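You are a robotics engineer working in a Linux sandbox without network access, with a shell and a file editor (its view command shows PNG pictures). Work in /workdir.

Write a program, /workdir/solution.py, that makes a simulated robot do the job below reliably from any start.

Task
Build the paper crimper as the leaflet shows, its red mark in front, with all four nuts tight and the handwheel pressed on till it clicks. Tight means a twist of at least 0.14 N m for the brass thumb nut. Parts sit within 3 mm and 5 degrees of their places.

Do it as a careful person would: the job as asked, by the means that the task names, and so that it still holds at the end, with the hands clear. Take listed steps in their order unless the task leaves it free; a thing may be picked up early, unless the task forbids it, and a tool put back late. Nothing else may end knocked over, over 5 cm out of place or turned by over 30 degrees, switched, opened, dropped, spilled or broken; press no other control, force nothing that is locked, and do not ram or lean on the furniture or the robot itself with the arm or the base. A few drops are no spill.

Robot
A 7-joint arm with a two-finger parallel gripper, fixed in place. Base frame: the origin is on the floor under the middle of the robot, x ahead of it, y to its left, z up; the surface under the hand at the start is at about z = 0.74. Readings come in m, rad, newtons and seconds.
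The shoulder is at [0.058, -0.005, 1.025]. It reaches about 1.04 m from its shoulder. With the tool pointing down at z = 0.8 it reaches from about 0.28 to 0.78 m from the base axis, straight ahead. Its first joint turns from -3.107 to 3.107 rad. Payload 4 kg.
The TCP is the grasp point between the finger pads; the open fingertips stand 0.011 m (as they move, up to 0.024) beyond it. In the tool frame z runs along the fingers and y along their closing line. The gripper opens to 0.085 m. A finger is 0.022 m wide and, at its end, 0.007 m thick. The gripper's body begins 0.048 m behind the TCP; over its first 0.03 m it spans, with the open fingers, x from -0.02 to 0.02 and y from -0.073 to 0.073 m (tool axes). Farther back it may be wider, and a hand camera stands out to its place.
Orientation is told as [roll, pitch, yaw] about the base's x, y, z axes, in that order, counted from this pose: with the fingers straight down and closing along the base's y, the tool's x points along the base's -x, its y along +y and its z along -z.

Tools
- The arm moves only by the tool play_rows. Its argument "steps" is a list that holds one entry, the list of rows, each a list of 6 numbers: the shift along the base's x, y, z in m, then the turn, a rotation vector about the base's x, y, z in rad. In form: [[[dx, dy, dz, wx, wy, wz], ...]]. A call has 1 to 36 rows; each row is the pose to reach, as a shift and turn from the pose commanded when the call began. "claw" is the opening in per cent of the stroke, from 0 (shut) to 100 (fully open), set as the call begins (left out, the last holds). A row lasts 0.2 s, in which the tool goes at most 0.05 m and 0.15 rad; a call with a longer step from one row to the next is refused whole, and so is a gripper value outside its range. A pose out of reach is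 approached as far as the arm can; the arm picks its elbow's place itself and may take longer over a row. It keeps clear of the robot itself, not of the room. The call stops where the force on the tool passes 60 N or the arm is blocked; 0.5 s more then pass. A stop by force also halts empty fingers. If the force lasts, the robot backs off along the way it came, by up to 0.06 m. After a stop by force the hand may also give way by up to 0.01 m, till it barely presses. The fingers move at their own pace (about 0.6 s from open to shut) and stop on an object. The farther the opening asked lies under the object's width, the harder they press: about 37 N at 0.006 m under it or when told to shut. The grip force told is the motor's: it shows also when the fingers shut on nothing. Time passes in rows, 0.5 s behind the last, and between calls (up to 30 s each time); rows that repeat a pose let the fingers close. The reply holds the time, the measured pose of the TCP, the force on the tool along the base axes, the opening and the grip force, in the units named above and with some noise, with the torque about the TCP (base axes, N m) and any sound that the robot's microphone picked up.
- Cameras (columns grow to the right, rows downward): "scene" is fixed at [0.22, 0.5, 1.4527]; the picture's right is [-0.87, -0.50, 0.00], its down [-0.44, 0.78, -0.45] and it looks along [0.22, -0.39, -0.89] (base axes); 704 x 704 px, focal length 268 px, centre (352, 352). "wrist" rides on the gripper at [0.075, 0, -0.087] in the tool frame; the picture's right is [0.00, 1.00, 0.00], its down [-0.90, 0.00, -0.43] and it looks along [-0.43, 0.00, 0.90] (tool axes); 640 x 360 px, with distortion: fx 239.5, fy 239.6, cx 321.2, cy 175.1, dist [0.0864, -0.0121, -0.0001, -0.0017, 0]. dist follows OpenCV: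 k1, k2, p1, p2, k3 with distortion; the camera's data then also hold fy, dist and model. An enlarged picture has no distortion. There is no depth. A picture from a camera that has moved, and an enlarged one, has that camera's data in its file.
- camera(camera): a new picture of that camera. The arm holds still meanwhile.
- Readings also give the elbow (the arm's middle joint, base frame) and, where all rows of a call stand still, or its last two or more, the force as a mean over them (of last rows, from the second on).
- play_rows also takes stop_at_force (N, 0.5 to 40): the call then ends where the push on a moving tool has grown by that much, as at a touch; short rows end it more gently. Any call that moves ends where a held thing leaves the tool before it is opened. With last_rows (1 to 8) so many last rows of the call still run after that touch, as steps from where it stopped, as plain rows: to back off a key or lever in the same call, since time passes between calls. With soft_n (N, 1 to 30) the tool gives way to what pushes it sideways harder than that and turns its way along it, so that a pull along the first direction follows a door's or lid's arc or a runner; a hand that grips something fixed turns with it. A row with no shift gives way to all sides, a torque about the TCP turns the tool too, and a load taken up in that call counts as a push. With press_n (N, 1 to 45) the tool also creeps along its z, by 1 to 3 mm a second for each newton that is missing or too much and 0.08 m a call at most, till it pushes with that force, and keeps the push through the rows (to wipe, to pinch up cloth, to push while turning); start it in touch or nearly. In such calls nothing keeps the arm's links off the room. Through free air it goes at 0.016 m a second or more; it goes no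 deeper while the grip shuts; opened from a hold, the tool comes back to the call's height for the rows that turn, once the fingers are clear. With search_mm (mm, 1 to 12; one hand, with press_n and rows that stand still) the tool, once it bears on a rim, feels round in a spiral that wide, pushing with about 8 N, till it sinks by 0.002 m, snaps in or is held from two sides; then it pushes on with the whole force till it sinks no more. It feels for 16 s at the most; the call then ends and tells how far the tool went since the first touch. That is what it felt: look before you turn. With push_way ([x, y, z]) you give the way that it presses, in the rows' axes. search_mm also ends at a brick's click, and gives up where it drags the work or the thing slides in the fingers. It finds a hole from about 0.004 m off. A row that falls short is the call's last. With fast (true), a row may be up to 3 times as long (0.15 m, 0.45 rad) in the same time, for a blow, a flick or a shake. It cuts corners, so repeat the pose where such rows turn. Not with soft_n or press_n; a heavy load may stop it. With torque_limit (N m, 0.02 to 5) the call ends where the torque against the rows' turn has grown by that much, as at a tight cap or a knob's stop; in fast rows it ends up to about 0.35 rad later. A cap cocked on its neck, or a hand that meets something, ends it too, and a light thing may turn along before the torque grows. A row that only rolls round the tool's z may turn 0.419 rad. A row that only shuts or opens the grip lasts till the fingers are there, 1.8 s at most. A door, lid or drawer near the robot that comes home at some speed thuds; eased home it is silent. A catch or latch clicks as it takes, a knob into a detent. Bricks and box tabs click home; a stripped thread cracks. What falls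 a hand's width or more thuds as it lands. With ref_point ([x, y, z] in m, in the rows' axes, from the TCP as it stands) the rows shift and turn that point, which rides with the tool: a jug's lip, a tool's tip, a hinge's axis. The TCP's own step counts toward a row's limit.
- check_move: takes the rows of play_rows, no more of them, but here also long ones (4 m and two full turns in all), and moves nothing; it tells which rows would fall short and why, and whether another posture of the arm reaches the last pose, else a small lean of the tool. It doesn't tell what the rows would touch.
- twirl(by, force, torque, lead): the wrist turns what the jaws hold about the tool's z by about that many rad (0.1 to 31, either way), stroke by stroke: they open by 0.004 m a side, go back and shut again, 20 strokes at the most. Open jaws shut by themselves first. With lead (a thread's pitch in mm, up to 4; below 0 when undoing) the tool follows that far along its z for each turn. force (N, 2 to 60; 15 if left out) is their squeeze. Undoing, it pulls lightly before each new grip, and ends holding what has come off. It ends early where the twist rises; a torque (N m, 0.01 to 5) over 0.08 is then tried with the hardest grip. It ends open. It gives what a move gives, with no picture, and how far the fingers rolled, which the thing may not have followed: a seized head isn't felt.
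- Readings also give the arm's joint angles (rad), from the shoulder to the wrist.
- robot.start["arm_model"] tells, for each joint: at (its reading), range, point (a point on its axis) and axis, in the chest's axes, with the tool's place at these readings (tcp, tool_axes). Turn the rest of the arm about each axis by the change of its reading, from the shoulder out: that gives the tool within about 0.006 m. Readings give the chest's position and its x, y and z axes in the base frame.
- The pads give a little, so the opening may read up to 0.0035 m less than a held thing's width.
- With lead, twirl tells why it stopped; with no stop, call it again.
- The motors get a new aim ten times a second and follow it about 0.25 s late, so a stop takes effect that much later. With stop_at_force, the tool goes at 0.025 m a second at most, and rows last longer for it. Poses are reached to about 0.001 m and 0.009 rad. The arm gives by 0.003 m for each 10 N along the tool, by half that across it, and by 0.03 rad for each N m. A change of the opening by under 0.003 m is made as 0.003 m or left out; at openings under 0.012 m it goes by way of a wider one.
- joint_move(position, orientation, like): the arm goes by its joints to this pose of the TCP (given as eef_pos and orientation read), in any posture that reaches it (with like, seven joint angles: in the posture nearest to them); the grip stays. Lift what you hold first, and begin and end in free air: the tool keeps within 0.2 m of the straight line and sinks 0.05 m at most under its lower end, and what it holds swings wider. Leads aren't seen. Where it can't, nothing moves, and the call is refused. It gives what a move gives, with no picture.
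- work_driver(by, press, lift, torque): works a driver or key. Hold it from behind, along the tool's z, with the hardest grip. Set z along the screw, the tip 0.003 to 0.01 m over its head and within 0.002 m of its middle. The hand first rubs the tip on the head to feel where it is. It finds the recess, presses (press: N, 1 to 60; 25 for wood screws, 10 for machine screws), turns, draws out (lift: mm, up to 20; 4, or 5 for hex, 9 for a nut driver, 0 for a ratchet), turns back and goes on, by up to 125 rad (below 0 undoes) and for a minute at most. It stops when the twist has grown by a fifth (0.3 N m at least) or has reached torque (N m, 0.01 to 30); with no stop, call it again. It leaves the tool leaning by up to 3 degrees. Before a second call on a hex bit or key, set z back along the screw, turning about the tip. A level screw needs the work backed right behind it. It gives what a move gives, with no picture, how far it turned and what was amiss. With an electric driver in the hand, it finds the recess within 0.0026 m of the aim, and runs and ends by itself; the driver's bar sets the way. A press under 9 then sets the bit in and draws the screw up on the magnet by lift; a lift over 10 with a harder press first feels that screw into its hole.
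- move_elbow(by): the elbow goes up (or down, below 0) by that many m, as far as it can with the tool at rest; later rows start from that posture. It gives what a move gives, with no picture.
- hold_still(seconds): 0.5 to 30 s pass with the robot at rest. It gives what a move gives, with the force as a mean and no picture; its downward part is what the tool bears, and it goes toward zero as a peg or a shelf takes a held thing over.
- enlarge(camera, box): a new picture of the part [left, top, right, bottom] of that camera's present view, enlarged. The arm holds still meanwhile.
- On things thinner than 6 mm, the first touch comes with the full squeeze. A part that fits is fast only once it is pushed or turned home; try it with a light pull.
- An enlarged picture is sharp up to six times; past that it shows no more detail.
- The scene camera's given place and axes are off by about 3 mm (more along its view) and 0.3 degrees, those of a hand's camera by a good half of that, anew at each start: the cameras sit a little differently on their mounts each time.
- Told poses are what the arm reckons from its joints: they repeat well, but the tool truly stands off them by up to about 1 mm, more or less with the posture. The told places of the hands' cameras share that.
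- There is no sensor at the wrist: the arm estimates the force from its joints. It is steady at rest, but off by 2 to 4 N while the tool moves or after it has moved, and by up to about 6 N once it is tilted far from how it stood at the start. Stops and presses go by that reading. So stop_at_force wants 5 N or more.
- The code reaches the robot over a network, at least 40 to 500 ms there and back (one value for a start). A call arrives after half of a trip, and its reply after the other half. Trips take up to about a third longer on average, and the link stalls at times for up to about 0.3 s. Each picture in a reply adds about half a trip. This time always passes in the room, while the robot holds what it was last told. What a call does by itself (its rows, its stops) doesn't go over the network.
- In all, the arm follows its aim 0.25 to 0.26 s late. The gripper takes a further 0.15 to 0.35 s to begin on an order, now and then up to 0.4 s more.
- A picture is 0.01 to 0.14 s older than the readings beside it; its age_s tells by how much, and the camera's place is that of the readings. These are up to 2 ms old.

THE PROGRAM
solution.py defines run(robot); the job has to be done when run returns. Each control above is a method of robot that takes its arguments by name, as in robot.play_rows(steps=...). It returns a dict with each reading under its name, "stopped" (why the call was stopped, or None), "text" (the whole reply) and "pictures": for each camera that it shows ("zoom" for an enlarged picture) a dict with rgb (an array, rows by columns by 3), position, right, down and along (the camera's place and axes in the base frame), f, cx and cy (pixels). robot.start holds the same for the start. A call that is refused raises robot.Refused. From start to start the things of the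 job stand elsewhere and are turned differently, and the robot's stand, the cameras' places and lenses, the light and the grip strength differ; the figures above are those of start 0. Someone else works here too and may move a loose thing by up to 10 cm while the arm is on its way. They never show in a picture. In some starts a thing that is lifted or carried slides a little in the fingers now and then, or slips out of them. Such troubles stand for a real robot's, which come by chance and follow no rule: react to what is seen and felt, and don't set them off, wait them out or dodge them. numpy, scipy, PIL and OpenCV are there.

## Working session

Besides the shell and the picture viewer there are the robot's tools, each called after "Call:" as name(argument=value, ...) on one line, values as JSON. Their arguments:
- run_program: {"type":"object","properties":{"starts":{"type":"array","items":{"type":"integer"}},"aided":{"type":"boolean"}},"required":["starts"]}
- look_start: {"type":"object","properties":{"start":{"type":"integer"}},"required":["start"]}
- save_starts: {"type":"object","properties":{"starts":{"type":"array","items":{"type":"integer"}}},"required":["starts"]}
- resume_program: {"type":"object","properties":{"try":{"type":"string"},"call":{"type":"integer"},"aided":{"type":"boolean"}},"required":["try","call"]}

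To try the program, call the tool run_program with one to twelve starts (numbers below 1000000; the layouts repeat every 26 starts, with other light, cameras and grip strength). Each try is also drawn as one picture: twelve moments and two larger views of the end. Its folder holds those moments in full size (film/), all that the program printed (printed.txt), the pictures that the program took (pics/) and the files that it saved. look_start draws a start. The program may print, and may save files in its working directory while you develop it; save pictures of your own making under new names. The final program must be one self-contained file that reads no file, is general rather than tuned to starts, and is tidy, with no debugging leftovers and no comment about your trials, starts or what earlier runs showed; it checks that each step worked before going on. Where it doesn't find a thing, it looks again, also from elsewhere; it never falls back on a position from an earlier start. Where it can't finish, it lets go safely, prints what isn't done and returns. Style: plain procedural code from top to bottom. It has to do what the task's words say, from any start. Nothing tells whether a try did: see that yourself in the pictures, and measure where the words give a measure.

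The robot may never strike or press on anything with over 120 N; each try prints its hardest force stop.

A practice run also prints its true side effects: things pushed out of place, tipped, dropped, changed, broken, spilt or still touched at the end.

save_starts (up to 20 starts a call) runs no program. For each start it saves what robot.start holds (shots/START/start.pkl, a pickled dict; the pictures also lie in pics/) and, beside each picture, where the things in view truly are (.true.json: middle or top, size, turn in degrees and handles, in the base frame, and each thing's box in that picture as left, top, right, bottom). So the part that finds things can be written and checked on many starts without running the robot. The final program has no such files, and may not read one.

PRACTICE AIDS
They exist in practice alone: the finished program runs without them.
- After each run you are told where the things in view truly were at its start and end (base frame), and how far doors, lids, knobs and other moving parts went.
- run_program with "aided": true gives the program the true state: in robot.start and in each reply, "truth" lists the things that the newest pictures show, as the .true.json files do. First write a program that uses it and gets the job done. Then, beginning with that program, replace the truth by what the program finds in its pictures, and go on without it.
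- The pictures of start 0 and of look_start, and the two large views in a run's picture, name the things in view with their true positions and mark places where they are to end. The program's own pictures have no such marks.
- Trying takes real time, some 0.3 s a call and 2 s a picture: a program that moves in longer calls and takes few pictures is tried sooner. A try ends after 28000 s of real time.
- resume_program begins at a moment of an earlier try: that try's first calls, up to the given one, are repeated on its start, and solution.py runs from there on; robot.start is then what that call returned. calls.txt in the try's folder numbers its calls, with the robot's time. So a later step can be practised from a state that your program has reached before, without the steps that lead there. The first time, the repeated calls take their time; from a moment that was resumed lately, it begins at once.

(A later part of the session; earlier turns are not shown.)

```bash
cd /workdir; ls; wc -l src/*.py; cat src/h_put.py
```

```text
dev
pics
runs
shots
solution.py
src
start0
  202 src/a_geo.py
  121 src/b_kit.py
  294 src/c_vision.py
  214 src/d_arm.py
  361 src/e_look.py
  203 src/f_plan.py
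  127 src/g_pick.py
  226 src/h_put.py
   83 src/i_run.py
 1831 total


# ---------------------------------------------------------------- putting parts on
# A seat is the pose on the base that the held part is to take.

TWIST = 0.2  # N m, with a margin over what counts as tight
TWIRL = 7.8  # rad that a nut is turned before the hand is centred on it again
PITCH = 1


def tool_for(cell, step, seat, left):
    """The tool's pose when the held part has so far left to go to its seat."""
    return cell["base"] @ shift(-left * step["way"]) @ seat @ inverse(cell["held"]["grip"])


def left_to_go(cell, step, seat):
    return (seat - inverse(cell["base"]) @ held_pose(cell))[:3, 3] @ step["way"]


def bring(cell, step, seat, left, pace, force):
    goal = tool_for(cell, step, seat, left)
    return feel_to(cell, goal, pace, force, pivot=(goal @ cell["held"]["grip"])[:3, 3])


def measure_seat(cell, step, seat):
    """Looks past the held part at what it goes onto; gives the seat as that shows it, if it does."""
    above = raised(cell, tool_for(cell, step, seat, step["entry"] + 10))
    inward = np.copysign(60, above[:3, 1] @ (cell["base"] - above)[:3, 3])
    travel(cell, within_reach(cell, raised(cell, above @ shift(-45, inward, 0))))
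    anchor, spot = step["anchor"], seat[:3, 3] - step["entry"] * step["way"]
    posts = [foot + height * Z for feet, height in ((STUDS, STUD_TOP), (PINS, PIN_TOP)) for foot in feet]
    posts = sorted(posts, key=lambda post: np.linalg.norm(post - spot))[:4]
    view = view_of(cell, apply(cell["base"], posts + [spot, spot * (1, 1, 0)]), 14)
    held, parts = solids_of(cell["held"]["kind"], held_pose(cell)), crimper(cell)
    screens = held + solids_in(parts[1:])
    base, match = fit([view], SHAPES["base"], cell["base"], (0.7, 0.7, 0.4, 0.01, 0.01, 0.2), screens=screens, reaches=REACHES[2:])
    show(view, "base", [("base", base)], screens, f"{match:.2f} change {step_between(cell['base'], base) * (1, 1, 1, 57.3, 57.3, 57.3)}")  # DEV
    if anchor:
        view = view_of(cell, apply(base, [spot - 12 * Z]), 30)
        screens = held + solids_in(part for part, built in zip(parts[1:], cell["built"]) if built is not anchor)
        pose, second = fit([view], SHAPES[anchor["kind"]], base @ anchor["pose"], (0.5, 0.5, 0.05, 0.01, 0.01, 0.2),
                           screens=screens, reaches=REACHES[3:])
        show(view, "anchor", [(anchor["kind"], pose)], screens, f"{second:.2f} change {step_between(base @ anchor['pose'], pose) * (1, 1, 1, 57.3, 57.3, 57.3)}")  # DEV
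        seat = shift(apply(inverse(base) @ pose @ inverse(anchor["pose"]), step["pose"][:3, 3]) - seat[:3, 3]) @ seat
        match = max(match, second - 0.15)
    if match < 0.25:
        return None
    cell["base"] = base
    return seat


def line_up(cell, step, seat):
    """Brings the held part to just before where it meets the crimper."""
    entry = step["entry"]
    travel(cell, within_reach(cell, raised(cell, tool_for(cell, step, seat, entry + 10))))
    if measure_grip(cell) < 0.3 and cell["tries"] < 3:
        raise Trouble(f"the {step['kind']} sits askew in the fingers")
    if room_cost(cell, tool_for(cell, step, seat, step["short"]), cell["held"]["width"], [4], obstacles(cell), -1.5)[1] is None:
        raise Trouble(f"the {step['kind']} has slid too far in the fingers")
    if np.linalg.norm((tool_for(cell, step, seat, entry + 10) - cell["tool"])[:3, 3]) > 12:
        if not bring(cell, step, seat, entry + 10, 5, 10):
            raise Trouble(f"something is in the way of the {step['name']}")
        measure_grip(cell)
    for left in (entry + 5, entry + 1.5):
        bring(cell, step, seat, left, 2, 8)
    log("lined up", (inverse(cell["base"]) @ held_pose(cell) - seat)[:3, 3])  # DEV


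def wiggle(cell, step, seat):
    """Circles and twists a part that has caught, pressing it on lightly."""
    left, poses = left_to_go(cell, step, seat), []
    for i, spoke in enumerate(np.tile(spokes(step["way"], 7), (5, 1))):
        off = shift((0.7 + 0.045 * i) * spoke) @ seat @ turn(step["way"] @ seat[:3, :3], 1.3 * np.sin(1.45 * i))
        poses.append(tool_for(cell, step, off, left - min(1.6, 0.4 * (i + 1))))
    play(cell, [within_reach(cell, pose) for pose in poses + [tool_for(cell, step, seat, left - 1.6)]])


def feel_for_hole(cell, step, seat):
    """Has the arm feel round with a part that has caught, and push it on when it sinks."""
    play(cell, [cell["tool"]] * 2, press_n=10, search_mm=2.5, push_way=(cell["base"][:3, :3] @ step["way"]).tolist())


def slide_on(cell, step, seat):
    """Slides the lined-up part on, slowly where it may catch; tells whether it went all the way."""
    free, end = step["entry"] - step["catch"], step["thread"]
    stages = [(free + 7, 1.2, 8), (free, 1, 8), (end + 4, 4, 12), (end - 5, 0.8, 6)]
    for remedy in (None, wiggle, feel_for_hole, wiggle, feel_for_hole):
        if remedy:
            remedy(cell, step, seat)
        for left, pace, force in stages:
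            if left < left_to_go(cell, step, seat) - 2:
                if not bring(cell, step, seat, left, pace, force) or left_to_go(cell, step, seat) > left + 2.5:
                    break
        log("left", left_to_go(cell, step, seat), (inverse(cell["base"]) @ held_pose(cell) - seat)[:3, 3], cell["force"])  # DEV
        if not holding(cell) or left_to_go(cell, step, seat) < step["short"] + 3.5:
            return holding(cell) and (left_to_go(cell, step, seat) > end - 3.5 or step["kind"] == "handwheel")
    return False


def press_home(cell, step, seat):
    """Presses the wheel on, harder each time; tells whether it has clicked or withstands a light pull."""
    for force in (10, 16, 22):
        if not clicked(cell):
            bring(cell, step, seat, -2 - force / 2.5, 0.5, force)
    return clicked(cell) or not bring(cell, step, seat, 6, 1, 7)


def clicked(cell):
    return any("snap" in sound or "click" in sound for sound in cell["heard"])


def put_on(cell, step, plan):
    seat = shift(-step["short"] * Z) @ inverse(cell["base"]) @ plan["goal"]
    for _ in range(3):
        measured = measure_seat(cell, step, seat)
        if measured is None:
            find_base(cell)
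            continue
        line_up(cell, step, measured)
        cell["heard"] = []
        if slide_on(cell, step, measured) and (step["kind"] != "handwheel" or press_home(cell, step, measured)):
            cell["wheel fast"] = step["kind"] == "handwheel"
            let_go(cell, plan["release"])
            return
        if not holding(cell) or not bring(cell, step, measured, step["entry"] + 10, 4, 20):
            break
    raise Trouble(f"the {step['name']} did not go on")


def as_part(cell, step, pose, score):
    """The step's part at a pose on the crimper: how far it has left to go, and the way to take it off."""
    way, off = cell["base"][:3, :3] @ step["way"], (cell["base"] @ step["pose"] - pose)[:3, 3]
    left = off @ way if np.linalg.norm(np.cross(off, way)) < 8 else np.inf
    return {"kind": step["kind"], "pose": pose, "score": score, "left": left,
            "way out": (left - step["entry"] - 5) * way if left < step["entry"] + 2 else 30 * Z}


def score_of(part):
    return part["score"] if part else 0


def near_its_place(cell, step, view):
    """The step's part as it shows best in the view: at its place, on the way there or, a roller, askew on top."""
    kind, shape, screens, found = step["kind"], SHAPES[step["kind"]], solids_in(crimper(cell)), []
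    seat, way = cell["base"] @ step["pose"], cell["base"][:3, :3] @ step["way"]
    guesses = [(shift(-left * way) @ seat, left > step["thread"]) for left in range(0, int(step["entry"]) + 1, 3)]
    if "roller" in kind:
        for end, yaw in itertools.product((-75, 75), range(-8, 9, 2)):
            askew = shift(end * X) @ turn(Z, yaw) @ turn(Y, np.copysign(4, end)) @ shift(-end * X)
            guesses.append((cell["base"] @ shift(step["pose"][:3, 3]) @ askew @ ON_END, True))
    for guess, amiss in guesses:
        pose, _ = fit([view], shape, guess, (0.6, 0.6, 1, 1, 1, 1), screens=screens, reaches=REACHES[3:])
        pose = right_way_round([view], kind, pose, screens)
        found.append(as_part(cell, step, pose, evidence(view, kind, pose, screens) - 0.1 * amiss))
    part = max(found, key=lambda part: part["score"])  # DEV
    show(view, "check", [(kind, part["pose"])], screens, f"{part['score']:.2f} left {part['left']:.1f} off {step_between(seat, part['pose']) * (1, 1, 1, 57.3, 57.3, 57.3)} {np.array([p['score'] for p in found])}")  # DEV
    return max(found, key=score_of)


def find_on_crimper(cell, step):
    """Looks for the step's part near its place, from other sides too while in doubt; None if it doesn't show."""
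    seat, way, found = cell["base"] @ step["pose"], cell["base"][:3, :3] @ step["way"], []
    corners = corners_of(solids_of(step["kind"], seat))
    for angle in (None, -50, 50):
        if angle:
            travel(cell, raised(cell, viewpoint(cell, seat[:3, 3], 220, heading(seat[:, 3]) + angle)), STROKE)
        view = view_of(cell, np.vstack([corners, corners - (step["entry"] if angle else step["thread"]) * way]), 10)
        found.append(near_its_place(cell, step, view))
        if found[-1]["score"] > SURE:
            break
    part = max(found, key=score_of)
    return part if part["score"] > 0.2 else None


def anywhere_on_crimper(cell, step, views):
    """The step's part as the views show it best anywhere on the crimper, lying in any way; None if they don't."""
    kind, built, found = step["kind"], crimper(cell), []
    screens = solids_in(built)
    spots = apply(cell["base"], list(itertools.product(range(-112, 113, 7), range(-91, 92, 7), range(0, 106, 7))))
    mat = dict(kind="mat", pose=cell["mat"] @ shift(-MAT[2] / 2 * Z))
    for guess in poses_by_colour(views, kind, [mat] + built + cell["loose"], spots)[:60]:
        pose, _ = fit(views, SHAPES[kind], guess, (8, 8, 8, 15, 15, 15), screens=screens, reaches=(6, 6, 4) + REACHES)
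        pose = unspun(kind, right_way_round(views, kind, pose, screens))
        part = as_part(cell, step, pose, np.mean([evidence(view, kind, pose, screens) for view in views]))
        if not any(overlap(part, other) for other in built + cell["phantoms"] if other["kind"] == kind):
            found.append(part)
    part = max(found, key=score_of, default=None)
    for view in views if part else []: show(view, "top", [(kind, part["pose"])], screens, f"{part['score']:.2f} left {part['left']:.1f}")  # DEV
    return part if score_of(part) > 0.3 else None


def search_crimper(cell, step):
    """Looks at the crimper from three sides for a part that has fallen onto it."""
    middle, views = apply(cell["base"], 45 * Z), []
    for ray in ((-0.45, -0.35, 1), (0.45, -0.35, 1), (0, -0.05, 1)):
        travel(cell, raised(cell, viewpoint(cell, middle, 280, heading(middle) + (-30, 0, 30)[cell["tries"] % 3], ray)), STROKE)
        views.append(view_of(cell, corners_of(solids_of("base", cell["base"])), 35))
    return anywhere_on_crimper(cell, step, views)


def is_on(cell, step, part):
    if not part or angle_between(part["pose"][:3, 2], (cell["base"] @ step["pose"])[:3, 2]) > (2.5 if "roller" in step["kind"] else 10):
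        return False
    return part["left"] < step["thread"] + 4 and (step["kind"] != "handwheel" or cell["wheel fast"])


def tighten(cell, step):
    """Stands the hand upright round the nut on its stud and turns it till the twist is reached.

    A stop that comes before the end of the thread counts only if it comes twice running.
    """
    middle = apply(cell["base"], step["pose"][:3, 3] + (fingertip(22) - 0.5) * Z)
    travel(cell, within_reach(cell, tool_at(middle + 22 * Z, stance(cell, cell["tool"])[0])), 32)
    stops = []
    for count in range(1, 13):
        upright = tool_at(middle, stance(cell, cell["tool"], cell["last_joint"])[0])
        if not feel_to(cell, upright, 2, 8) and not is_at(cell, upright, 2.5):
            raise Trouble(f"the fingers met something on the way to the {step['name']}")
        stops.append(command(cell, "twirl", by=TWIRL, lead=PITCH, force=15, torque=TWIST) or "")
        log("twirl", stops[-1], cell["robot"].last["text"].splitlines()[12:15], "off", cell["tool"][:3, 3] - middle)  # DEV
        if stops[-1] and (count * TWIRL / (2 * np.pi) * PITCH > step["thread"] or any(stops[-2:-1])):
            break
    draw_back(cell)
    nut = find_on_crimper(cell, step)
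    if "torque asked" not in stops[-1] or not nut or nut["left"] > 3:
        raise Trouble(f"the {step['name']} is not tight")
```

```bash
cd /workdir; cat src/i_run.py; cat src/g_pick.py
```

```text
# ---------------------------------------------------------------- the job

def new_cell(robot):
    start = robot.start
    wrist = start["pictures"]["wrist"]
    cell = dict(robot=robot, held=None, built=[], loose=[], phantoms=[], holders=None, heard=[], correction=SAME, cast=np.zeros(2),
                shoulder=1000 * np.add(start["arm_model"]["point"][1], start["chest position"]),
                lens=dict(f=wrist["f"], centre=np.array([wrist["cx"], wrist["cy"]])))
    cell["wheel fast"] = False
    take_in(cell, start)
    cell["mount"] = inverse(cell["tool"]) @ camera_pose(wrist)
    return cell


def free_hand(cell):
    """Empties and raises the hand after a mishap; a part that it still holds is put back."""
    if holding(cell) and feel_to(cell, raised(cell, cell["tool"]), 5, 20):
        try:
            set_down(cell, cell["held"]["origin"])
        except Trouble:
            if holding(cell):
                feel_to(cell, shift(-150 * Z) @ cell["tool"], 3, 6)
    cell["held"] = None
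    if cell["width"] < STROKE - 2:
        set_opening(cell, cell["width"] + 8)
    if raised(cell, cell["tool"])[2, 3] > cell["tool"][2, 3] + 1:
        feel_to(cell, cell["tool"] @ shift(-20 * Z), 5, 15)
        feel_to(cell, raised(cell, cell["tool"]), 5, 20)


def attempt(cell, step, tries):
    """One try at a step; after earlier tries, it first looks where everything now is."""
    cell["tries"], part = tries, None
    if tries:
        free_hand(cell)
        find_base(cell)
        part = find_on_crimper(cell, step)
        part = part if score_of(part) > SURE else max(part, search_crimper(cell, step), key=score_of)
    if (tries and score_of(part) <= SURE) or not cell["loose"]:
        survey(cell)
        part = None if all_lie_loose(cell, step["kind"]) else part
        for t in cell["loose"]: log("   ", t["kind"], ps(t["pose"]), round(t["score"], 2))  # DEV
    if not is_on(cell, step, part):
        cell["loose"] = [thing for thing in cell["loose"] if not (part and overlap(thing, part))]
        things = [part] if part else [thing for thing in cell["loose"] if thing["kind"] == step["kind"]]
        put_on(cell, step, fetch(cell, step, things))
        part = find_on_crimper(cell, step)
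        if not is_on(cell, step, part):
            raise Trouble(f"the {step['name']} is not in its place")
    if step["thread"]:
        tighten(cell, step)


def persist(action, ways):
    """Tries the action in one way after the other till it goes through."""
    for way in ways:
        try:
            return action(way)
        except (Trouble, ValueError, cv2.error) as trouble:
            mishap = trouble
            print("TROUBLE", len(CELL[0]['built']), trouble if isinstance(trouble, Trouble) else _tb.format_exc()); checkpoint(CELL[0], f"{len(CELL[0]['built'])}t{CELL[0]['robot'].n}")  # DEV
    raise Trouble(mishap)


def run(robot):
    robot = Spy(robot)  # DEV
    cell = new_cell(robot)
    CELL[0] = cell  # DEV
    try:
        persist(functools.partial(get_bearings, cell), (0, -60, 110, -50))
        for step in STEPS:
            checkpoint(cell, len(cell["built"])); log("=====", step["name"])  # DEV
            persist(functools.partial(attempt, cell, step), range(7))
            cell["built"].append(step)
        print("The paper crimper is built.")
    except Trouble as trouble:
        print(f"Stopped because {trouble}. Not done:", ", ".join(step["name"] for step in STEPS[len(cell["built"]):]))
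    if "base" in cell:
        with contextlib.suppress(Trouble):
            free_hand(cell)
            play(cell, leg(cell, cell["tool"], within_reach(cell, shift(80 * Z) @ cell["tool"])))


# ---------------------------------------------------------------- picking up and setting down

SQUEEZE = 8


def look_closely(cell, thing, span):
    """Measures a loose thing from where the hand is; it may have toppled since it was last seen."""
    kind, screens = thing["kind"], solids_in(crimper(cell) + [other for other in cell["loose"] if other is not thing])
    view = view_of(cell, corners_of(solids_of(kind, thing["pose"]) + solids_of(kind, thing["pose"] @ OVERTURNED)), span + 4)
    seen = identify(cell, view, kind, thing["pose"], span, screens, 0.7)
    if seen["score"] < 0.5:
        nearby = [other for other in things_in(cell, [view], {kind: 1}) if np.linalg.norm((other["pose"] - thing["pose"])[:3, 3]) < 25]
        seen = max([seen] + nearby, key=lambda other: other["score"] + 0.1 * (other is seen))
    show(view, "look", [(seen["kind"], seen["pose"])], screens, f"{seen['score']:.2f} moved {step_between(thing['pose'], seen['pose'])[:3]}")  # DEV
    if seen["score"] < 0.27:
        cell["phantoms"].append(dict(thing))
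        raise Trouble(f"the {kind} is not where it was")
    thing.update(seen)


def between_pads(kind, grip):
    """A part's pose in the hand once the pads have squared it up and centred it."""
    across = grip[1, :3]
    if "round" in SHAPES[kind]:
        square = unit(across * (1, 1, 0))
    else:
        square = np.round(across)
    square = grip[:3, :3] @ square
    return nudged(grip, np.r_[0, -grip[1, 3], 0, np.cross(square, Y)])


def pick_up(cell, plan):
    """Takes the plan's thing; gives False, with the hand above it, if it no longer lies as planned."""
    thing, width, planned = plan["thing"], plan["width"], plan["thing"]["pose"]
    opening = min(STROKE, width + plan["gap"])
    grasp = within_reach(cell, planned @ plan["grasp"])
    top = corners_of(solids_of(thing["kind"], planned))[:, 2].max()
    back = (top + 22 - apply(grasp, fingertip(opening) * Z)[2]) / -grasp[2, 2]
    travel(cell, within_reach(cell, grasp @ shift(-back * Z)), opening)
    look_closely(cell, thing, 6)
    change = step_between(planned, thing["pose"])
    if "round" in SHAPES[thing["kind"]]:
        change[3:] = unit(np.cross(planned[:3, 2], thing["pose"][:3, 2])) * np.radians(angle_between(planned[:3, 2], thing["pose"][:3, 2]))
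    if np.linalg.norm(change[:3]) > 4 or np.linalg.norm(change[3:]) > 0.2:
        return False
    thing["pose"] = nudged(planned, change)
    grasp = within_reach(cell, thing["pose"] @ plan["grasp"])
    for left, pace in ((back - 16, 5), (4, 4), (0, 2)):
        if not feel_to(cell, grasp @ shift(-left * Z), pace, 10) and not is_at(cell, grasp, 2.5):
            raise Trouble(f"the fingers met something on the way to the {thing['kind']}")
    grip = between_pads(thing["kind"], inverse(cell["tool"]) @ thing["pose"])
    set_opening(cell, width - SQUEEZE)
    cell["held"] = dict(kind=thing["kind"], grip=grip, width=width, origin=thing["pose"])
    if not holding(cell):
        raise Trouble(f"the fingers missed the {thing['kind']}")
    cell["loose"] = [other for other in cell["loose"] if other is not thing]
    if not feel_to(cell, shift(thing.get("way out", 15 * Z)) @ cell["tool"], 5, 20):
        raise Trouble(f"the {thing['kind']} did not come free")
    return True


def measure_grip(cell):
    """Looks at the part in the hand and tells how surely it showed; a slide is believed the less, the longer."""
    kind = cell["held"]["kind"]
    if not holding(cell):
        raise Trouble(f"the {kind} slipped out of the fingers")
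    view = view_of(cell, corners_of(solids_of(kind, held_pose(cell))), 12)
    shape, tool, guess, slack = SHAPES[kind], cell["tool"], held_pose(cell), (3, 0.2, 3, 0.3, 10, 0.3)
    poses = [fit([view], shape, guess, (0.6, 0.2, 0.3, 0.3, 1, 0.3), tool, reaches=REACHES[4:])[0]]
    for start in [shift(-sag * Z) @ guess for sag in (0, 5, 10)] + likely_poses(view, shape, guess, slack, 10, tool, turns=24):
        poses.append(fit([view], shape, guess, slack, tool, start=start, reaches=REACHES[1:])[0])
    slides = [np.linalg.norm(step_between(guess, pose) * (1, 1, 1, 20, 20, 20)) for pose in poses]
    scores = [edge_evidence(view, kind, pose, benefit=0.5) - 0.07 * np.sqrt(min(slide, 5)) for pose, slide in zip(poses, slides)]
    pose = poses[np.argmax(scores)]
    show(view, "grip", [(kind, pose)], (), f"{max(scores):.2f} #{np.argmax(scores)} change {step_between(cell['held']['grip'], inverse(tool) @ pose) * (1, 1, 1, 57.3, 57.3, 57.3)}")  # DEV
    cell["held"]["grip"] = inverse(tool) @ pose
    return max(scores)


def let_go(cell, gap):
    """Opens the fingers by the gap and draws them back off the part."""
    part = dict(kind=cell["held"]["kind"], pose=held_pose(cell), score=1.0)
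    set_opening(cell, cell["held"]["width"] + gap)
    cell["held"] = None
    draw_back(cell)
    return part


def set_down(cell, goal):
    travel(cell, within_reach(cell, shift(20 * Z) @ goal @ inverse(cell["held"]["grip"])))
    measure_grip(cell)
    tool = goal @ inverse(cell["held"]["grip"])
    if feel_to(cell, shift(3 * Z) @ tool, 5, 8):
        feel_to(cell, shift(-1 * Z) @ tool, 1, 5)
    cell["loose"].append(let_go(cell, 10))


def preference(cell, thing):
    """Things are taken first if they lie on the base, then if they showed surely, then if there is room round them."""
    room = distances(apply(thing["pose"], SHAPES[thing["kind"]]["edges"][::4, :3]), obstacles(cell, thing)).min()
    return 100 * (floor_under(cell, thing["pose"][:3, 3]) > cell["mat"][2, 3]) + 50 * (thing["score"] > SURE) + room


def look_over(cell, thing):
    spot = thing["pose"][:3, 3]
    travel(cell, raised(cell, viewpoint(cell, spot, 200, heading(spot), (0, -0.15, 1))), STROKE)
    look_closely(cell, thing, 10)


def fetch(cell, step, things):
    """Picks up one of the things, held so that it can be put on; gives the plan for that."""
    for thing in sorted(things, key=lambda thing: -preference(cell, thing)):
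        look_over(cell, thing)
        for _ in range(6):
            plan = choose_plan(cell, step, thing)
            log("plan", plan and {k: v for k, v in plan.items() if k in ("width", "cost", "gap", "release", "direct")})  # DEV
            if not plan:
                break
            if pick_up(cell, plan):
                if plan["direct"]:
                    return plan
                set_down(cell, plan["goal"])
                thing = cell["loose"][-1]
                look_over(cell, thing)
    raise Trouble(f"no {step['kind']} was found that the hand can take")
```

```bash
cd /workdir; cat src/e_look.py
```

```text
# ---------------------------------------------------------------- looking

ABOVE_FINGERS = [138, 0, 502, 205]
SURE = 0.45
STATIONS = [[(0, 135), (260, 135), (260, -60), (0, -60), (-260, -60), (-260, 135)],
            [(-380, 220), (-380, 30), (-130, 40), (130, 40), (380, 30), (330, 220)]]
PAD_CORNERS = [((11, 0, -5), (11, 0, -37.5)), ((11, 6.6, -5), (11, 6.6, -37.5)), ((-11, 0, -5), (-11, 0, -37.5)),
               ((11, 0, -37.5), (11, 6.6, -37.5)), ((11, 0, -37.5), (-11, 0, -37.5)), ((6, 0, 0), (-6, 0, 0))]


def crimper(cell, base=None):
    """The base and the parts that are on it so far."""
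    base = cell["base"] if base is None else base
    return [dict(kind="base", pose=base)] + [dict(kind=step["kind"], pose=base @ step["pose"]) for step in cell["built"]]


def solids_in(things):
    return [solid for thing in things for solid in solids_of(thing["kind"], thing["pose"])]


def shape_of(things):
    return dict(edges=np.vstack([placed_edges(SHAPES[thing["kind"]]["edges"], thing["pose"]) for thing in things]),
                solids=solids_in(things))


def wrist_view(cell, frame):
    picture = cell["robot"].enlarge(camera="wrist", box=frame)["pictures"]["zoom"]
    cell["tool"] = camera_pose(picture) @ inverse(cell["mount"])
    fingers = [solid for pose in finger_poses(cell["width"]) for solid in placed(FINGER, cell["tool"] @ pose)]
    return dict(make_view(picture, cell["correction"], fingers), cast=cell["cast"], tool=cell["tool"])


def view_of(cell, points, margin):
    """An enlarged wrist picture of the points and a margin round them."""
    pixels, depth = project(dict(cell["lens"], camera=cell["tool"] @ cell["mount"]), points)
    margin = margin * cell["lens"]["f"] / np.median(depth)
    low, high = np.clip([pixels.min(axis=0) - margin, pixels.max(axis=0) + margin], 0, (640, 320))
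    size = np.array([16, 9]) * np.clip(((high - low) / (16, 9)).max(), 6.7, 36)
    corner = np.clip((low + high - size) / 2, 0, (640, 360) - size)
    return wrist_view(cell, [int(v) for v in np.r_[corner, corner + size]])


def viewpoint(cell, target, distance, facing, ray=(0, -0.29, 1)):
    """A pose from which the wrist camera sees the target along its ray, as steeply as the arm can."""
    aim = cell["mount"] @ shift(distance * unit(np.array(ray)))
    tools = [tool_at((0, 0, 0), facing, -np.radians(lean) * Y) for lean in (10, 20, 0, 30, -10, 40)]
    tools = [shift(target - (tool @ aim)[:3, 3]) @ tool for tool in tools]
    return within_reach(cell, min(tools, key=lambda tool: max(6, reach_cost(cell, tool, 25))))


def best_sighting(view, kind, ground, extent, pitch, slack, reaches):
    found = [(SAME, 0)]
    for _, guess in sightings(view, kind, SAME, 180, ground, extent, pitch, 3):
        pose, match = fit([view], SHAPES[kind], guess, slack, reaches=reaches)
        found.append((pose, match * colour_match(view, kind, pose)))
    return max(found, key=lambda pair: pair[1])


def find_mat(cell, picture):
    """Finds the mat and the base roughly in the scene picture; tells whether both showed."""
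    view = make_view(picture)
    view["cast"] = colour_cast(view["image"], "cream")
    reaches = (12, 8, 6, 4, 3, 2, 2)
    mat, match = best_sighting(view, "mat", shift(TABLE_HEIGHT * Z), (1200, 1200), 8, (20, 20, 2, 0.2, 0.2, 5), reaches)
    if match < 0.2:
        return False
    cell["mat"] = mat @ turn(Z, 0 if mat[:2, 1] @ mat[:2, 3] > 0 else 180) @ shift(MAT[2] / 2 * Z)
    cell["base"], match = best_sighting(view, "base", cell["mat"], MAT[:2] / 2 + 80, 3, (8, 8, 2, 0.2, 0.2, 5), reaches[2:])
    cell["leaflet"] = find_leaflet(view, cell["mat"])
    return match > 0.2


def find_leaflet(view, mat):
    """The place behind the mat at which the leaflet's outline shows best."""
    field = cv2.GaussianBlur(np.dstack(edge_field(view["image"], 0.5, 0.02)), (0, 0), 1.0)
    edges = SHAPES["leaflet"]["edges"]
    spots = np.array(list(itertools.product(range(-160, 200, 6), range(172, 330, 5), [-MAT[2]])))
    found = []
    for angle in range(-16, 17, 2):
        points = apply(mat, apply(turn(Z, angle), edges[:, :3]) + spots[:, None])
        pixels = project(view, points)[0]
        along = project(view, points + edges[:, 3:6] @ (mat @ turn(Z, angle))[:3, :3].T)[0] - pixels
        double = 2 * np.arctan2(along[..., 1], along[..., 0])
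        score = (sample(field, pixels) * np.dstack([np.cos(double), np.sin(double)])).sum(2).mean(1)
        found.append((score.max(), mat @ shift(spots[score.argmax()]) @ turn(Z, angle)))
    return max(found, key=lambda pair: pair[0])[1]


def pads_shape(width):
    """The edges of the finger pads that the wrist camera sees, in the tool's frame."""
    ends = np.add(PAD_CORNERS, (0, width / 2, fingertip(width)))
    return dict(edges=np.vstack([line(*(pair * (1, side, 1)), X, -side * Y, spacing=1.5) for pair in ends for side in (-1, 1)]),
                solids=[])


def tool_as_seen(view, pads):
    """The tool's pose as the finger pads show it in the view."""
    tool, field = view["tool"], np.dstack(edge_field(view["image"], 2))
    points, _, along, _ = edges_in_sight(view, pads, tool, ())
    steps, found = np.arange(-7, 7.1, 0.3), []
    for depth in range(-12, 13):
        offsets = np.array(list(itertools.product(steps, steps, [depth]))) @ view["camera"][:3, :3].T
        score = np.einsum("ijk,ik->j", sample(field, project(view, points[:, None] + offsets)[0]), doubled(along))
        found.append(fit([view], pads, tool, (5, 5, 5, 0.01, 0.01, 0.01), start=shift(offsets[score.argmax()]) @ tool, reaches=REACHES[-3:]))
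    return max(found, key=lambda pair: pair[1])[0]


def solve_mount(cell, base_views, finger_view):
    """Corrects the wrist camera's place and the base's pose together; tells whether base and pads match."""
    base, pads, tool, finger_view = cell["base"], pads_shape(cell["width"]), finger_view["tool"], dict(finger_view, screens=[])
    correction = shift((tool - tool_as_seen(finger_view, pads))[:3, 3] @ finger_view["told"][:3, :3])
    prior = np.diag(np.r_[20, 20, 10, np.radians([0.1, 0.1, 10]), 1.5, 1.5, 3, np.radians([0.3, 0.3, 0.3])] ** -2.0)
    level = shift(base[:3, 3]) @ turn(Z, heading(base[:, 0]))
    for reach in (6, 6, 4) + REACHES + REACHES[-2:]:
        matrix, pull, weights = prior.copy(), prior @ np.r_[step_between(base, level), step_between(correction, SAME)], []
        for view, shape, pose, is_base in [(view, SHAPES["base"], base, 1) for view in base_views] + [(finger_view, pads, tool, 0)]:
            view["camera"] = view["told"] @ correction
            points, ways, gaps, weight = match_edges(view, shape, pose, reach if is_base else 0.4)
            told = view["told"][:3, :3]
            rows = np.c_[is_base * ways, is_base * np.cross(points - base[:3, 3], ways),
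                         -ways @ told, -np.cross(points - view["camera"][:3, 3], ways) @ told]
            trust = weight / edge_noise(view, pose, max(reach, 1.5) if is_base else 0.3) ** 2
            matrix += rows.T @ (rows * trust[:, None])
            pull += rows.T @ (trust * gaps)
            weights.append(weight)
        step = np.linalg.solve(matrix, pull)
        base, correction = nudged(base, step[:6]), nudged(correction, step[6:])
    cell.update(base=shift(base[:3, 3]) @ turn(Z, heading(base[:, 0])), correction=correction)
    log("calibration", np.concatenate(weights[:-1]).mean(), weights[-1].mean())  # DEV
    return np.concatenate(weights[:-1]).mean() > 0.45 and weights[-1].mean() > 0.62


def with_mark_in_front(views, base):
    """The base's pose, turned round if the red mark shows on its other side."""
    mark = np.array([[(x, -70, 0) for x in range(-25, 26, 5)]])

    def redness(pose):
        return np.mean([tint_of(sample(view["image"], project(view, apply(pose, mark))[0]))[..., 0] for view in views])

    return max((base, base @ turn(Z, 180)), key=redness)


def calibrate(cell, views, finger_view):
    slack = (8, 8, 5, 0.1, 0.1, 2)
    guesses = likely_poses(views[1], SHAPES["base"], cell["base"], slack, 30, turns=12)
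    rough, _ = max((fit(views, SHAPES["base"], guess, slack, reaches=(6, 4, 3, 2, 1.5, 1.5)) for guess in guesses),
                   key=lambda pair: pair[1])
    cell["base"] = with_mark_in_front(views, rough)
    matches = solve_mount(cell, views, finger_view)
    rise = cell["base"][2, 3] - PLATE[2] - cell["mat"][2, 3]
    cell["mat"] = shift(rise * Z) @ shift(cell["mat"][:3, 3]) @ turn(Z, heading(cell["mat"][:, 0]))
    cell["leaflet"] = shift(rise * Z) @ cell["leaflet"]
    spots = np.array([[(x, y, 0) for x in range(-340, 341, 20) for y in range(-140, 141, 20)]])
    spots = apply(cell["mat"], spots[:, distances(apply(cell["mat"], spots[0]), solids_of("base", cell["base"])) > 20])
    colours = [sample(view["image"], pixels)[inside(view, pixels)] for view in views for pixels in [project(view, spots)[0]]]
    cell["cast"] = colour_cast(np.vstack(colours), "mat")
    return matches


def floor_under(cell, points):
    """The height of the plate, the mat or the table, whichever lies under each point."""
    height = np.full(np.shape(points)[:-1], cell["mat"][2, 3] - MAT[2])
    for frame, size in ((cell["mat"], MAT), (cell["base"], PLATE)):
        height = np.where((np.abs(apply(inverse(frame), points)[..., :2]) < size[:2] / 2).all(axis=-1), frame[2, 3], height)
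    return height


def levelled(kind, pose):
    """The pose tipped into the nearest way in which the thing can lie on a level surface."""
    up = pose[2, :3]
    ups = [sign * axis for axis in (X, Y, Z) for sign in (-1, 1)]
    if "round" in SHAPES[kind]:
        ups = [Z, -Z, unit(up * (1, 1, 0))]
    nearest = pose[:3, :3] @ max(ups, key=lambda axis: axis @ up)
    return nudged(pose, np.r_[0, 0, 0, unit(np.cross(nearest, Z)) * np.radians(angle_between(nearest, Z))])


def unspun(kind, pose):
    """A round thing that lies is spun about its axis till its x points down."""
    if "round" in SHAPES[kind] and abs(pose[2, 2]) < 0.9:
        return pose @ turn(Z, heading(-pose[2, :2]))
    return pose


def along_sight(view, pose, rise):
    """The pose shifted along the line of sight till it is that much higher."""
    ray = pose[:3, 3] - view["camera"][:3, 3]
    return shift(ray * rise / ray[2]) @ pose


def locate(cell, view, kind, guess, screens):
    """The thing as it shows at about the guess; lying level on the floor, unless another pose matches clearly better."""
    shape = SHAPES[kind]
    free, _ = fit([view], shape, guess, (4, 4, 3, 10, 10, 8), screens=screens, reaches=REACHES[2:])
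    free = right_way_round([view], kind, free, screens)
    level = resting(kind, levelled(kind, free), floor_under(cell, free[:3, 3]) + shape.get("perch", 0))
    level = along_sight(view, shift((free - level)[2, 3] * Z) @ level, (level - free)[2, 3])
    level, _ = fit([view], shape, level, (3, 3, 0.03, 0.01, 0.01, 5), screens=screens, reaches=REACHES[2:])
    corners = corners_of(solids_of(kind, free))
    floor = floor_under(cell, corners)
    clearance = corners[:, 2].min() - floor.max()
    free = along_sight(view, free, max(0, -clearance) if np.ptp(floor) == 0 else 0)
    things = [dict(kind=kind, pose=unspun(kind, pose), score=evidence(view, kind, pose, screens)) for pose in (level, free)]
    things[1]["score"] -= 0.1 * (clearance > 8)
    return things[0] if things[0]["score"] > things[1]["score"] - (0.03 if np.ptp(floor) else 0.12) else things[1]


def overlap(a, b):
    """Whether two things seen would take up the same room."""
    if np.linalg.norm(a["pose"][:3, 3] - b["pose"][:3, 3]) > 230:
        return False
    for one, other in ((a, b), (b, a)):
        core = 0.7 * SHAPES[one["kind"]]["edges"][::3, :3] * np.array([[[0.0]], [[0.5]], [[1.0]]])
        if distances(apply(one["pose"], core.reshape(-1, 3)), solids_of(other["kind"], other["pose"])).min() < 0:
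            return True
    return False


def identify(cell, view, kind, guess, span, screens, enough):
    """The thing as it shows within the span round the guess, with the evidence for it as its score."""
    shape = SHAPES[kind]
    best = locate(cell, view, kind, guess, screens)
    if best["score"] < enough or "ends differ" in shape:
        slack, axes = ((0, 0, 0, 0, 0, 6), SAME) if "round" in shape else ((0, 0, 0, 20, 8, 4), guess)
        for pose, handicap in [(guess, 0), (guess @ OVERTURNED, 0.03)][:1 + ("ends differ" in shape)]:
            for start in likely_poses(view, shape, pose, slack, span, axes, screens, 12 if "round" in shape else 50):
                thing = locate(cell, view, kind, start, screens)
                best = thing if thing["score"] - handicap > best["score"] else best
    return best


def hints(cell, views, kind, rest, period, known):
    """Views and poses that may show a loose thing, best first; none where the known things or the leaflet show."""
    solids, found = solids_in(known) + solids_of("leaflet", cell["leaflet"]), []
    for view in views:
        for score, pose in sightings(view, kind, rest, period, cell["mat"], MAT[:2] / 2 + 170, SHAPES[kind]["pitch"], 14):
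            pose = along_sight(view, pose, floor_under(cell, pose[:3, 3]) - cell["mat"][2, 3])
            if not hidden(pose[None, :3, 3], view["camera"][:3, 3], solids, -1)[0]:
                found.append((score, view, pose))
    return [entry[1:] for entry in sorted(found, key=lambda entry: -entry[0])]


def things_in(cell, views, wanted):
    """The loose things that the views show best, at most the wanted number of each kind.

    One that a close look has failed to bear out before counts for less.
    """
    built, things = crimper(cell), []
    screens = solids_in(built)
    for kind, count in wanted.items():
        found = []
        for rest, period in SHAPES[kind]["rests"]:
            for view, guess in hints(cell, views, kind, rest, period, built + things)[:4 * count + 4]:
                sure = [thing for thing in found if thing["score"] > SURE]
                if any(overlap(dict(kind=kind, pose=guess), other) for other in built + things + sure):
                    continue
                if len(sure) < count and colour_match(view, kind, guess, screens) > 0.3:
                    thing = identify(cell, view, kind, guess, 20 if "roller" in kind else 10, screens, 0.65)
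                    pixels = project(view, apply(thing["pose"], SHAPES[kind]["edges"][:, :3]))[0]
                    thing["score"] *= inside(view, pixels).mean()
                    thing["score"] *= 0.5 ** any(other["kind"] == kind and overlap(thing, other) for other in cell["phantoms"])
                    rivals = [other for other in found if overlap(thing, other)]
                    if (thing["score"] > max([0.3] + [rival["score"] for rival in rivals])
                            and not any(overlap(thing, other) for other in built + things)):
                        found = [other for other in found if not overlap(thing, other)] + [thing]
            if sum(thing["score"] > SURE for thing in found) >= count:
                break
        things += sorted(found, key=lambda thing: -thing["score"])[:count]
    return things


def get_bearings(cell, sweep):
    """Finds the mat, the leaflet and the base, and the wrist camera's true place on the hand.

    The arm is first swung aside by the sweep, if it may hide them.
    """
    if sweep:
        play(cell, [turn(Z, angle) @ cell["tool"] for angle in np.linspace(0, sweep, 30)])
    if not find_mat(cell, cell["robot"].camera(camera="scene")["pictures"]["scene"]):
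        raise Trouble("the mat and the base were not found")
    middle, side, views = cell["base"][:3, 3], np.copysign(1, cell["last_joint"]), []
    for angle, distance in ((80, 285), (0, 250), (-80, 285)):
        travel(cell, viewpoint(cell, middle, distance, heading(middle) + side * angle), STROKE)
        views.append(wrist_view(cell, ABOVE_FINGERS))
    travel(cell, viewpoint(cell, middle, 270, heading(middle), (0, 0.2, 1)), 40)
    pads = np.vstack([apply(cell["tool"] @ pose, FINGER[0][0]) for pose in finger_poses(cell["width"])])
    if not calibrate(cell, views, view_of(cell, pads, 4)):
        raise Trouble("the base was not found")


def base_in(cell, views):
    """The base as the views show it at its last place or, failing that, near it; and how well it matches."""
    before, whole = cell["base"], shape_of(crimper(cell, SAME))

    def refined(guess):
        guess = guess @ turn(Z, 0 if guess[:, 0] @ before[:, 0] > 0 else 180)
        guess, _ = fit(views, whole, guess, (8, 8, 0.1, 0.01, 0.01, 3), reaches=(8, 6, 4, 3, 2))
        return fit(views, SHAPES["base"], guess, (2, 2, 0.1, 0.01, 0.01, 1), screens=solids_in(crimper(cell, guess)[1:]),
                   reaches=REACHES[2:-2])

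    found = [refined(before)]
    for view in views if found[0][1] < 0.35 else []:
        found += [refined(pose) for _, pose in sightings(view, "base", SAME, 180, cell["mat"], MAT[:2] / 2 + 120, 2.5, 3)]
        found += [refined(along_sight(view, pose, (before - pose)[2, 3])) for span in (40, 110)
                  for pose in likely_poses(view, whole, before, (0, 0, 0, 0, 0, span / 8), span, turns=20, most=2)]
    return max(found, key=lambda pair: pair[1])


def find_base(cell):
    """Finds the base afresh, wherever nearby it may have been pushed."""
    for distance in (360, 300, 320):
        before, views = cell["base"], []
        for angle in (-50, 50):
            travel(cell, viewpoint(cell, before[:3, 3], distance, heading(before[:, 3]) + angle))
            views.append(wrist_view(cell, ABOVE_FINGERS))
            if cell["held"]:
                views[-1]["screens"] += solids_of(cell["held"]["kind"], held_pose(cell))
        cell["base"], match = base_in(cell, views)
        for view in views: show(view, "refind", [("base", cell["base"])], solids_in(crimper(cell)[1:]), f"{match:.2f} change {step_between(before, cell['base'])}")  # DEV
        if match > 0.21 and np.linalg.norm((cell["base"] - before)[:3, 3]) < 15:
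            return
    raise Trouble("the base was not found again")


def holders_of(thing):
    """The cradles of a roller or the chocks of the wheel, as they stand at the start."""
    if "roller" in thing["kind"]:
        boxes = [box((0, -13, z - 6), (17, 13, z + 6)) for z in (-73, 73)]
    elif thing["kind"] == "handwheel":
        boxes = [box((13, y - 5, -9), (25, y + 5, 9)) for y in (-25, 25)]
    else:
        boxes = []
    return placed(boxes, thing["pose"])


def unbuilt(cell, kind):
    return KIT[kind] - sum(step["kind"] == kind for step in cell["built"])


def all_lie_loose(cell, kind):
    return sum(thing["kind"] == kind and thing["score"] > 0.35 for thing in cell["loose"]) == unbuilt(cell, kind)


def survey(cell):
    """Looks all over the mat and round it, and from further off too while a part is missing."""
    wanted, views = {kind: unbuilt(cell, kind) for kind in KIT if unbuilt(cell, kind)}, []
    for stations in STATIONS:
        for x, y in stations:
            travel(cell, viewpoint(cell, apply(cell["mat"], (x, y, 0)), 350, heading(cell["mat"][:, 1])), STROKE)
            views.append(wrist_view(cell, ABOVE_FINGERS))
        mat, match = fit(views, SHAPES["mat"], cell["mat"] @ shift(-MAT[2] / 2 * Z), (6, 6, 0.01, 0.001, 0.001, 1),
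                         reaches=(10, 8, 6, 4, 3, 2, 1.5, 1))
        if match > 0.3:
            cell["mat"] = mat @ shift(MAT[2] / 2 * Z)
        cell["loose"] = things_in(cell, views, wanted)
        if all(all_lie_loose(cell, kind) for kind in wanted):
            break
    if cell["holders"] is None:
        cell["holders"] = [solid for thing in cell["loose"] for solid in holders_of(thing)]
```

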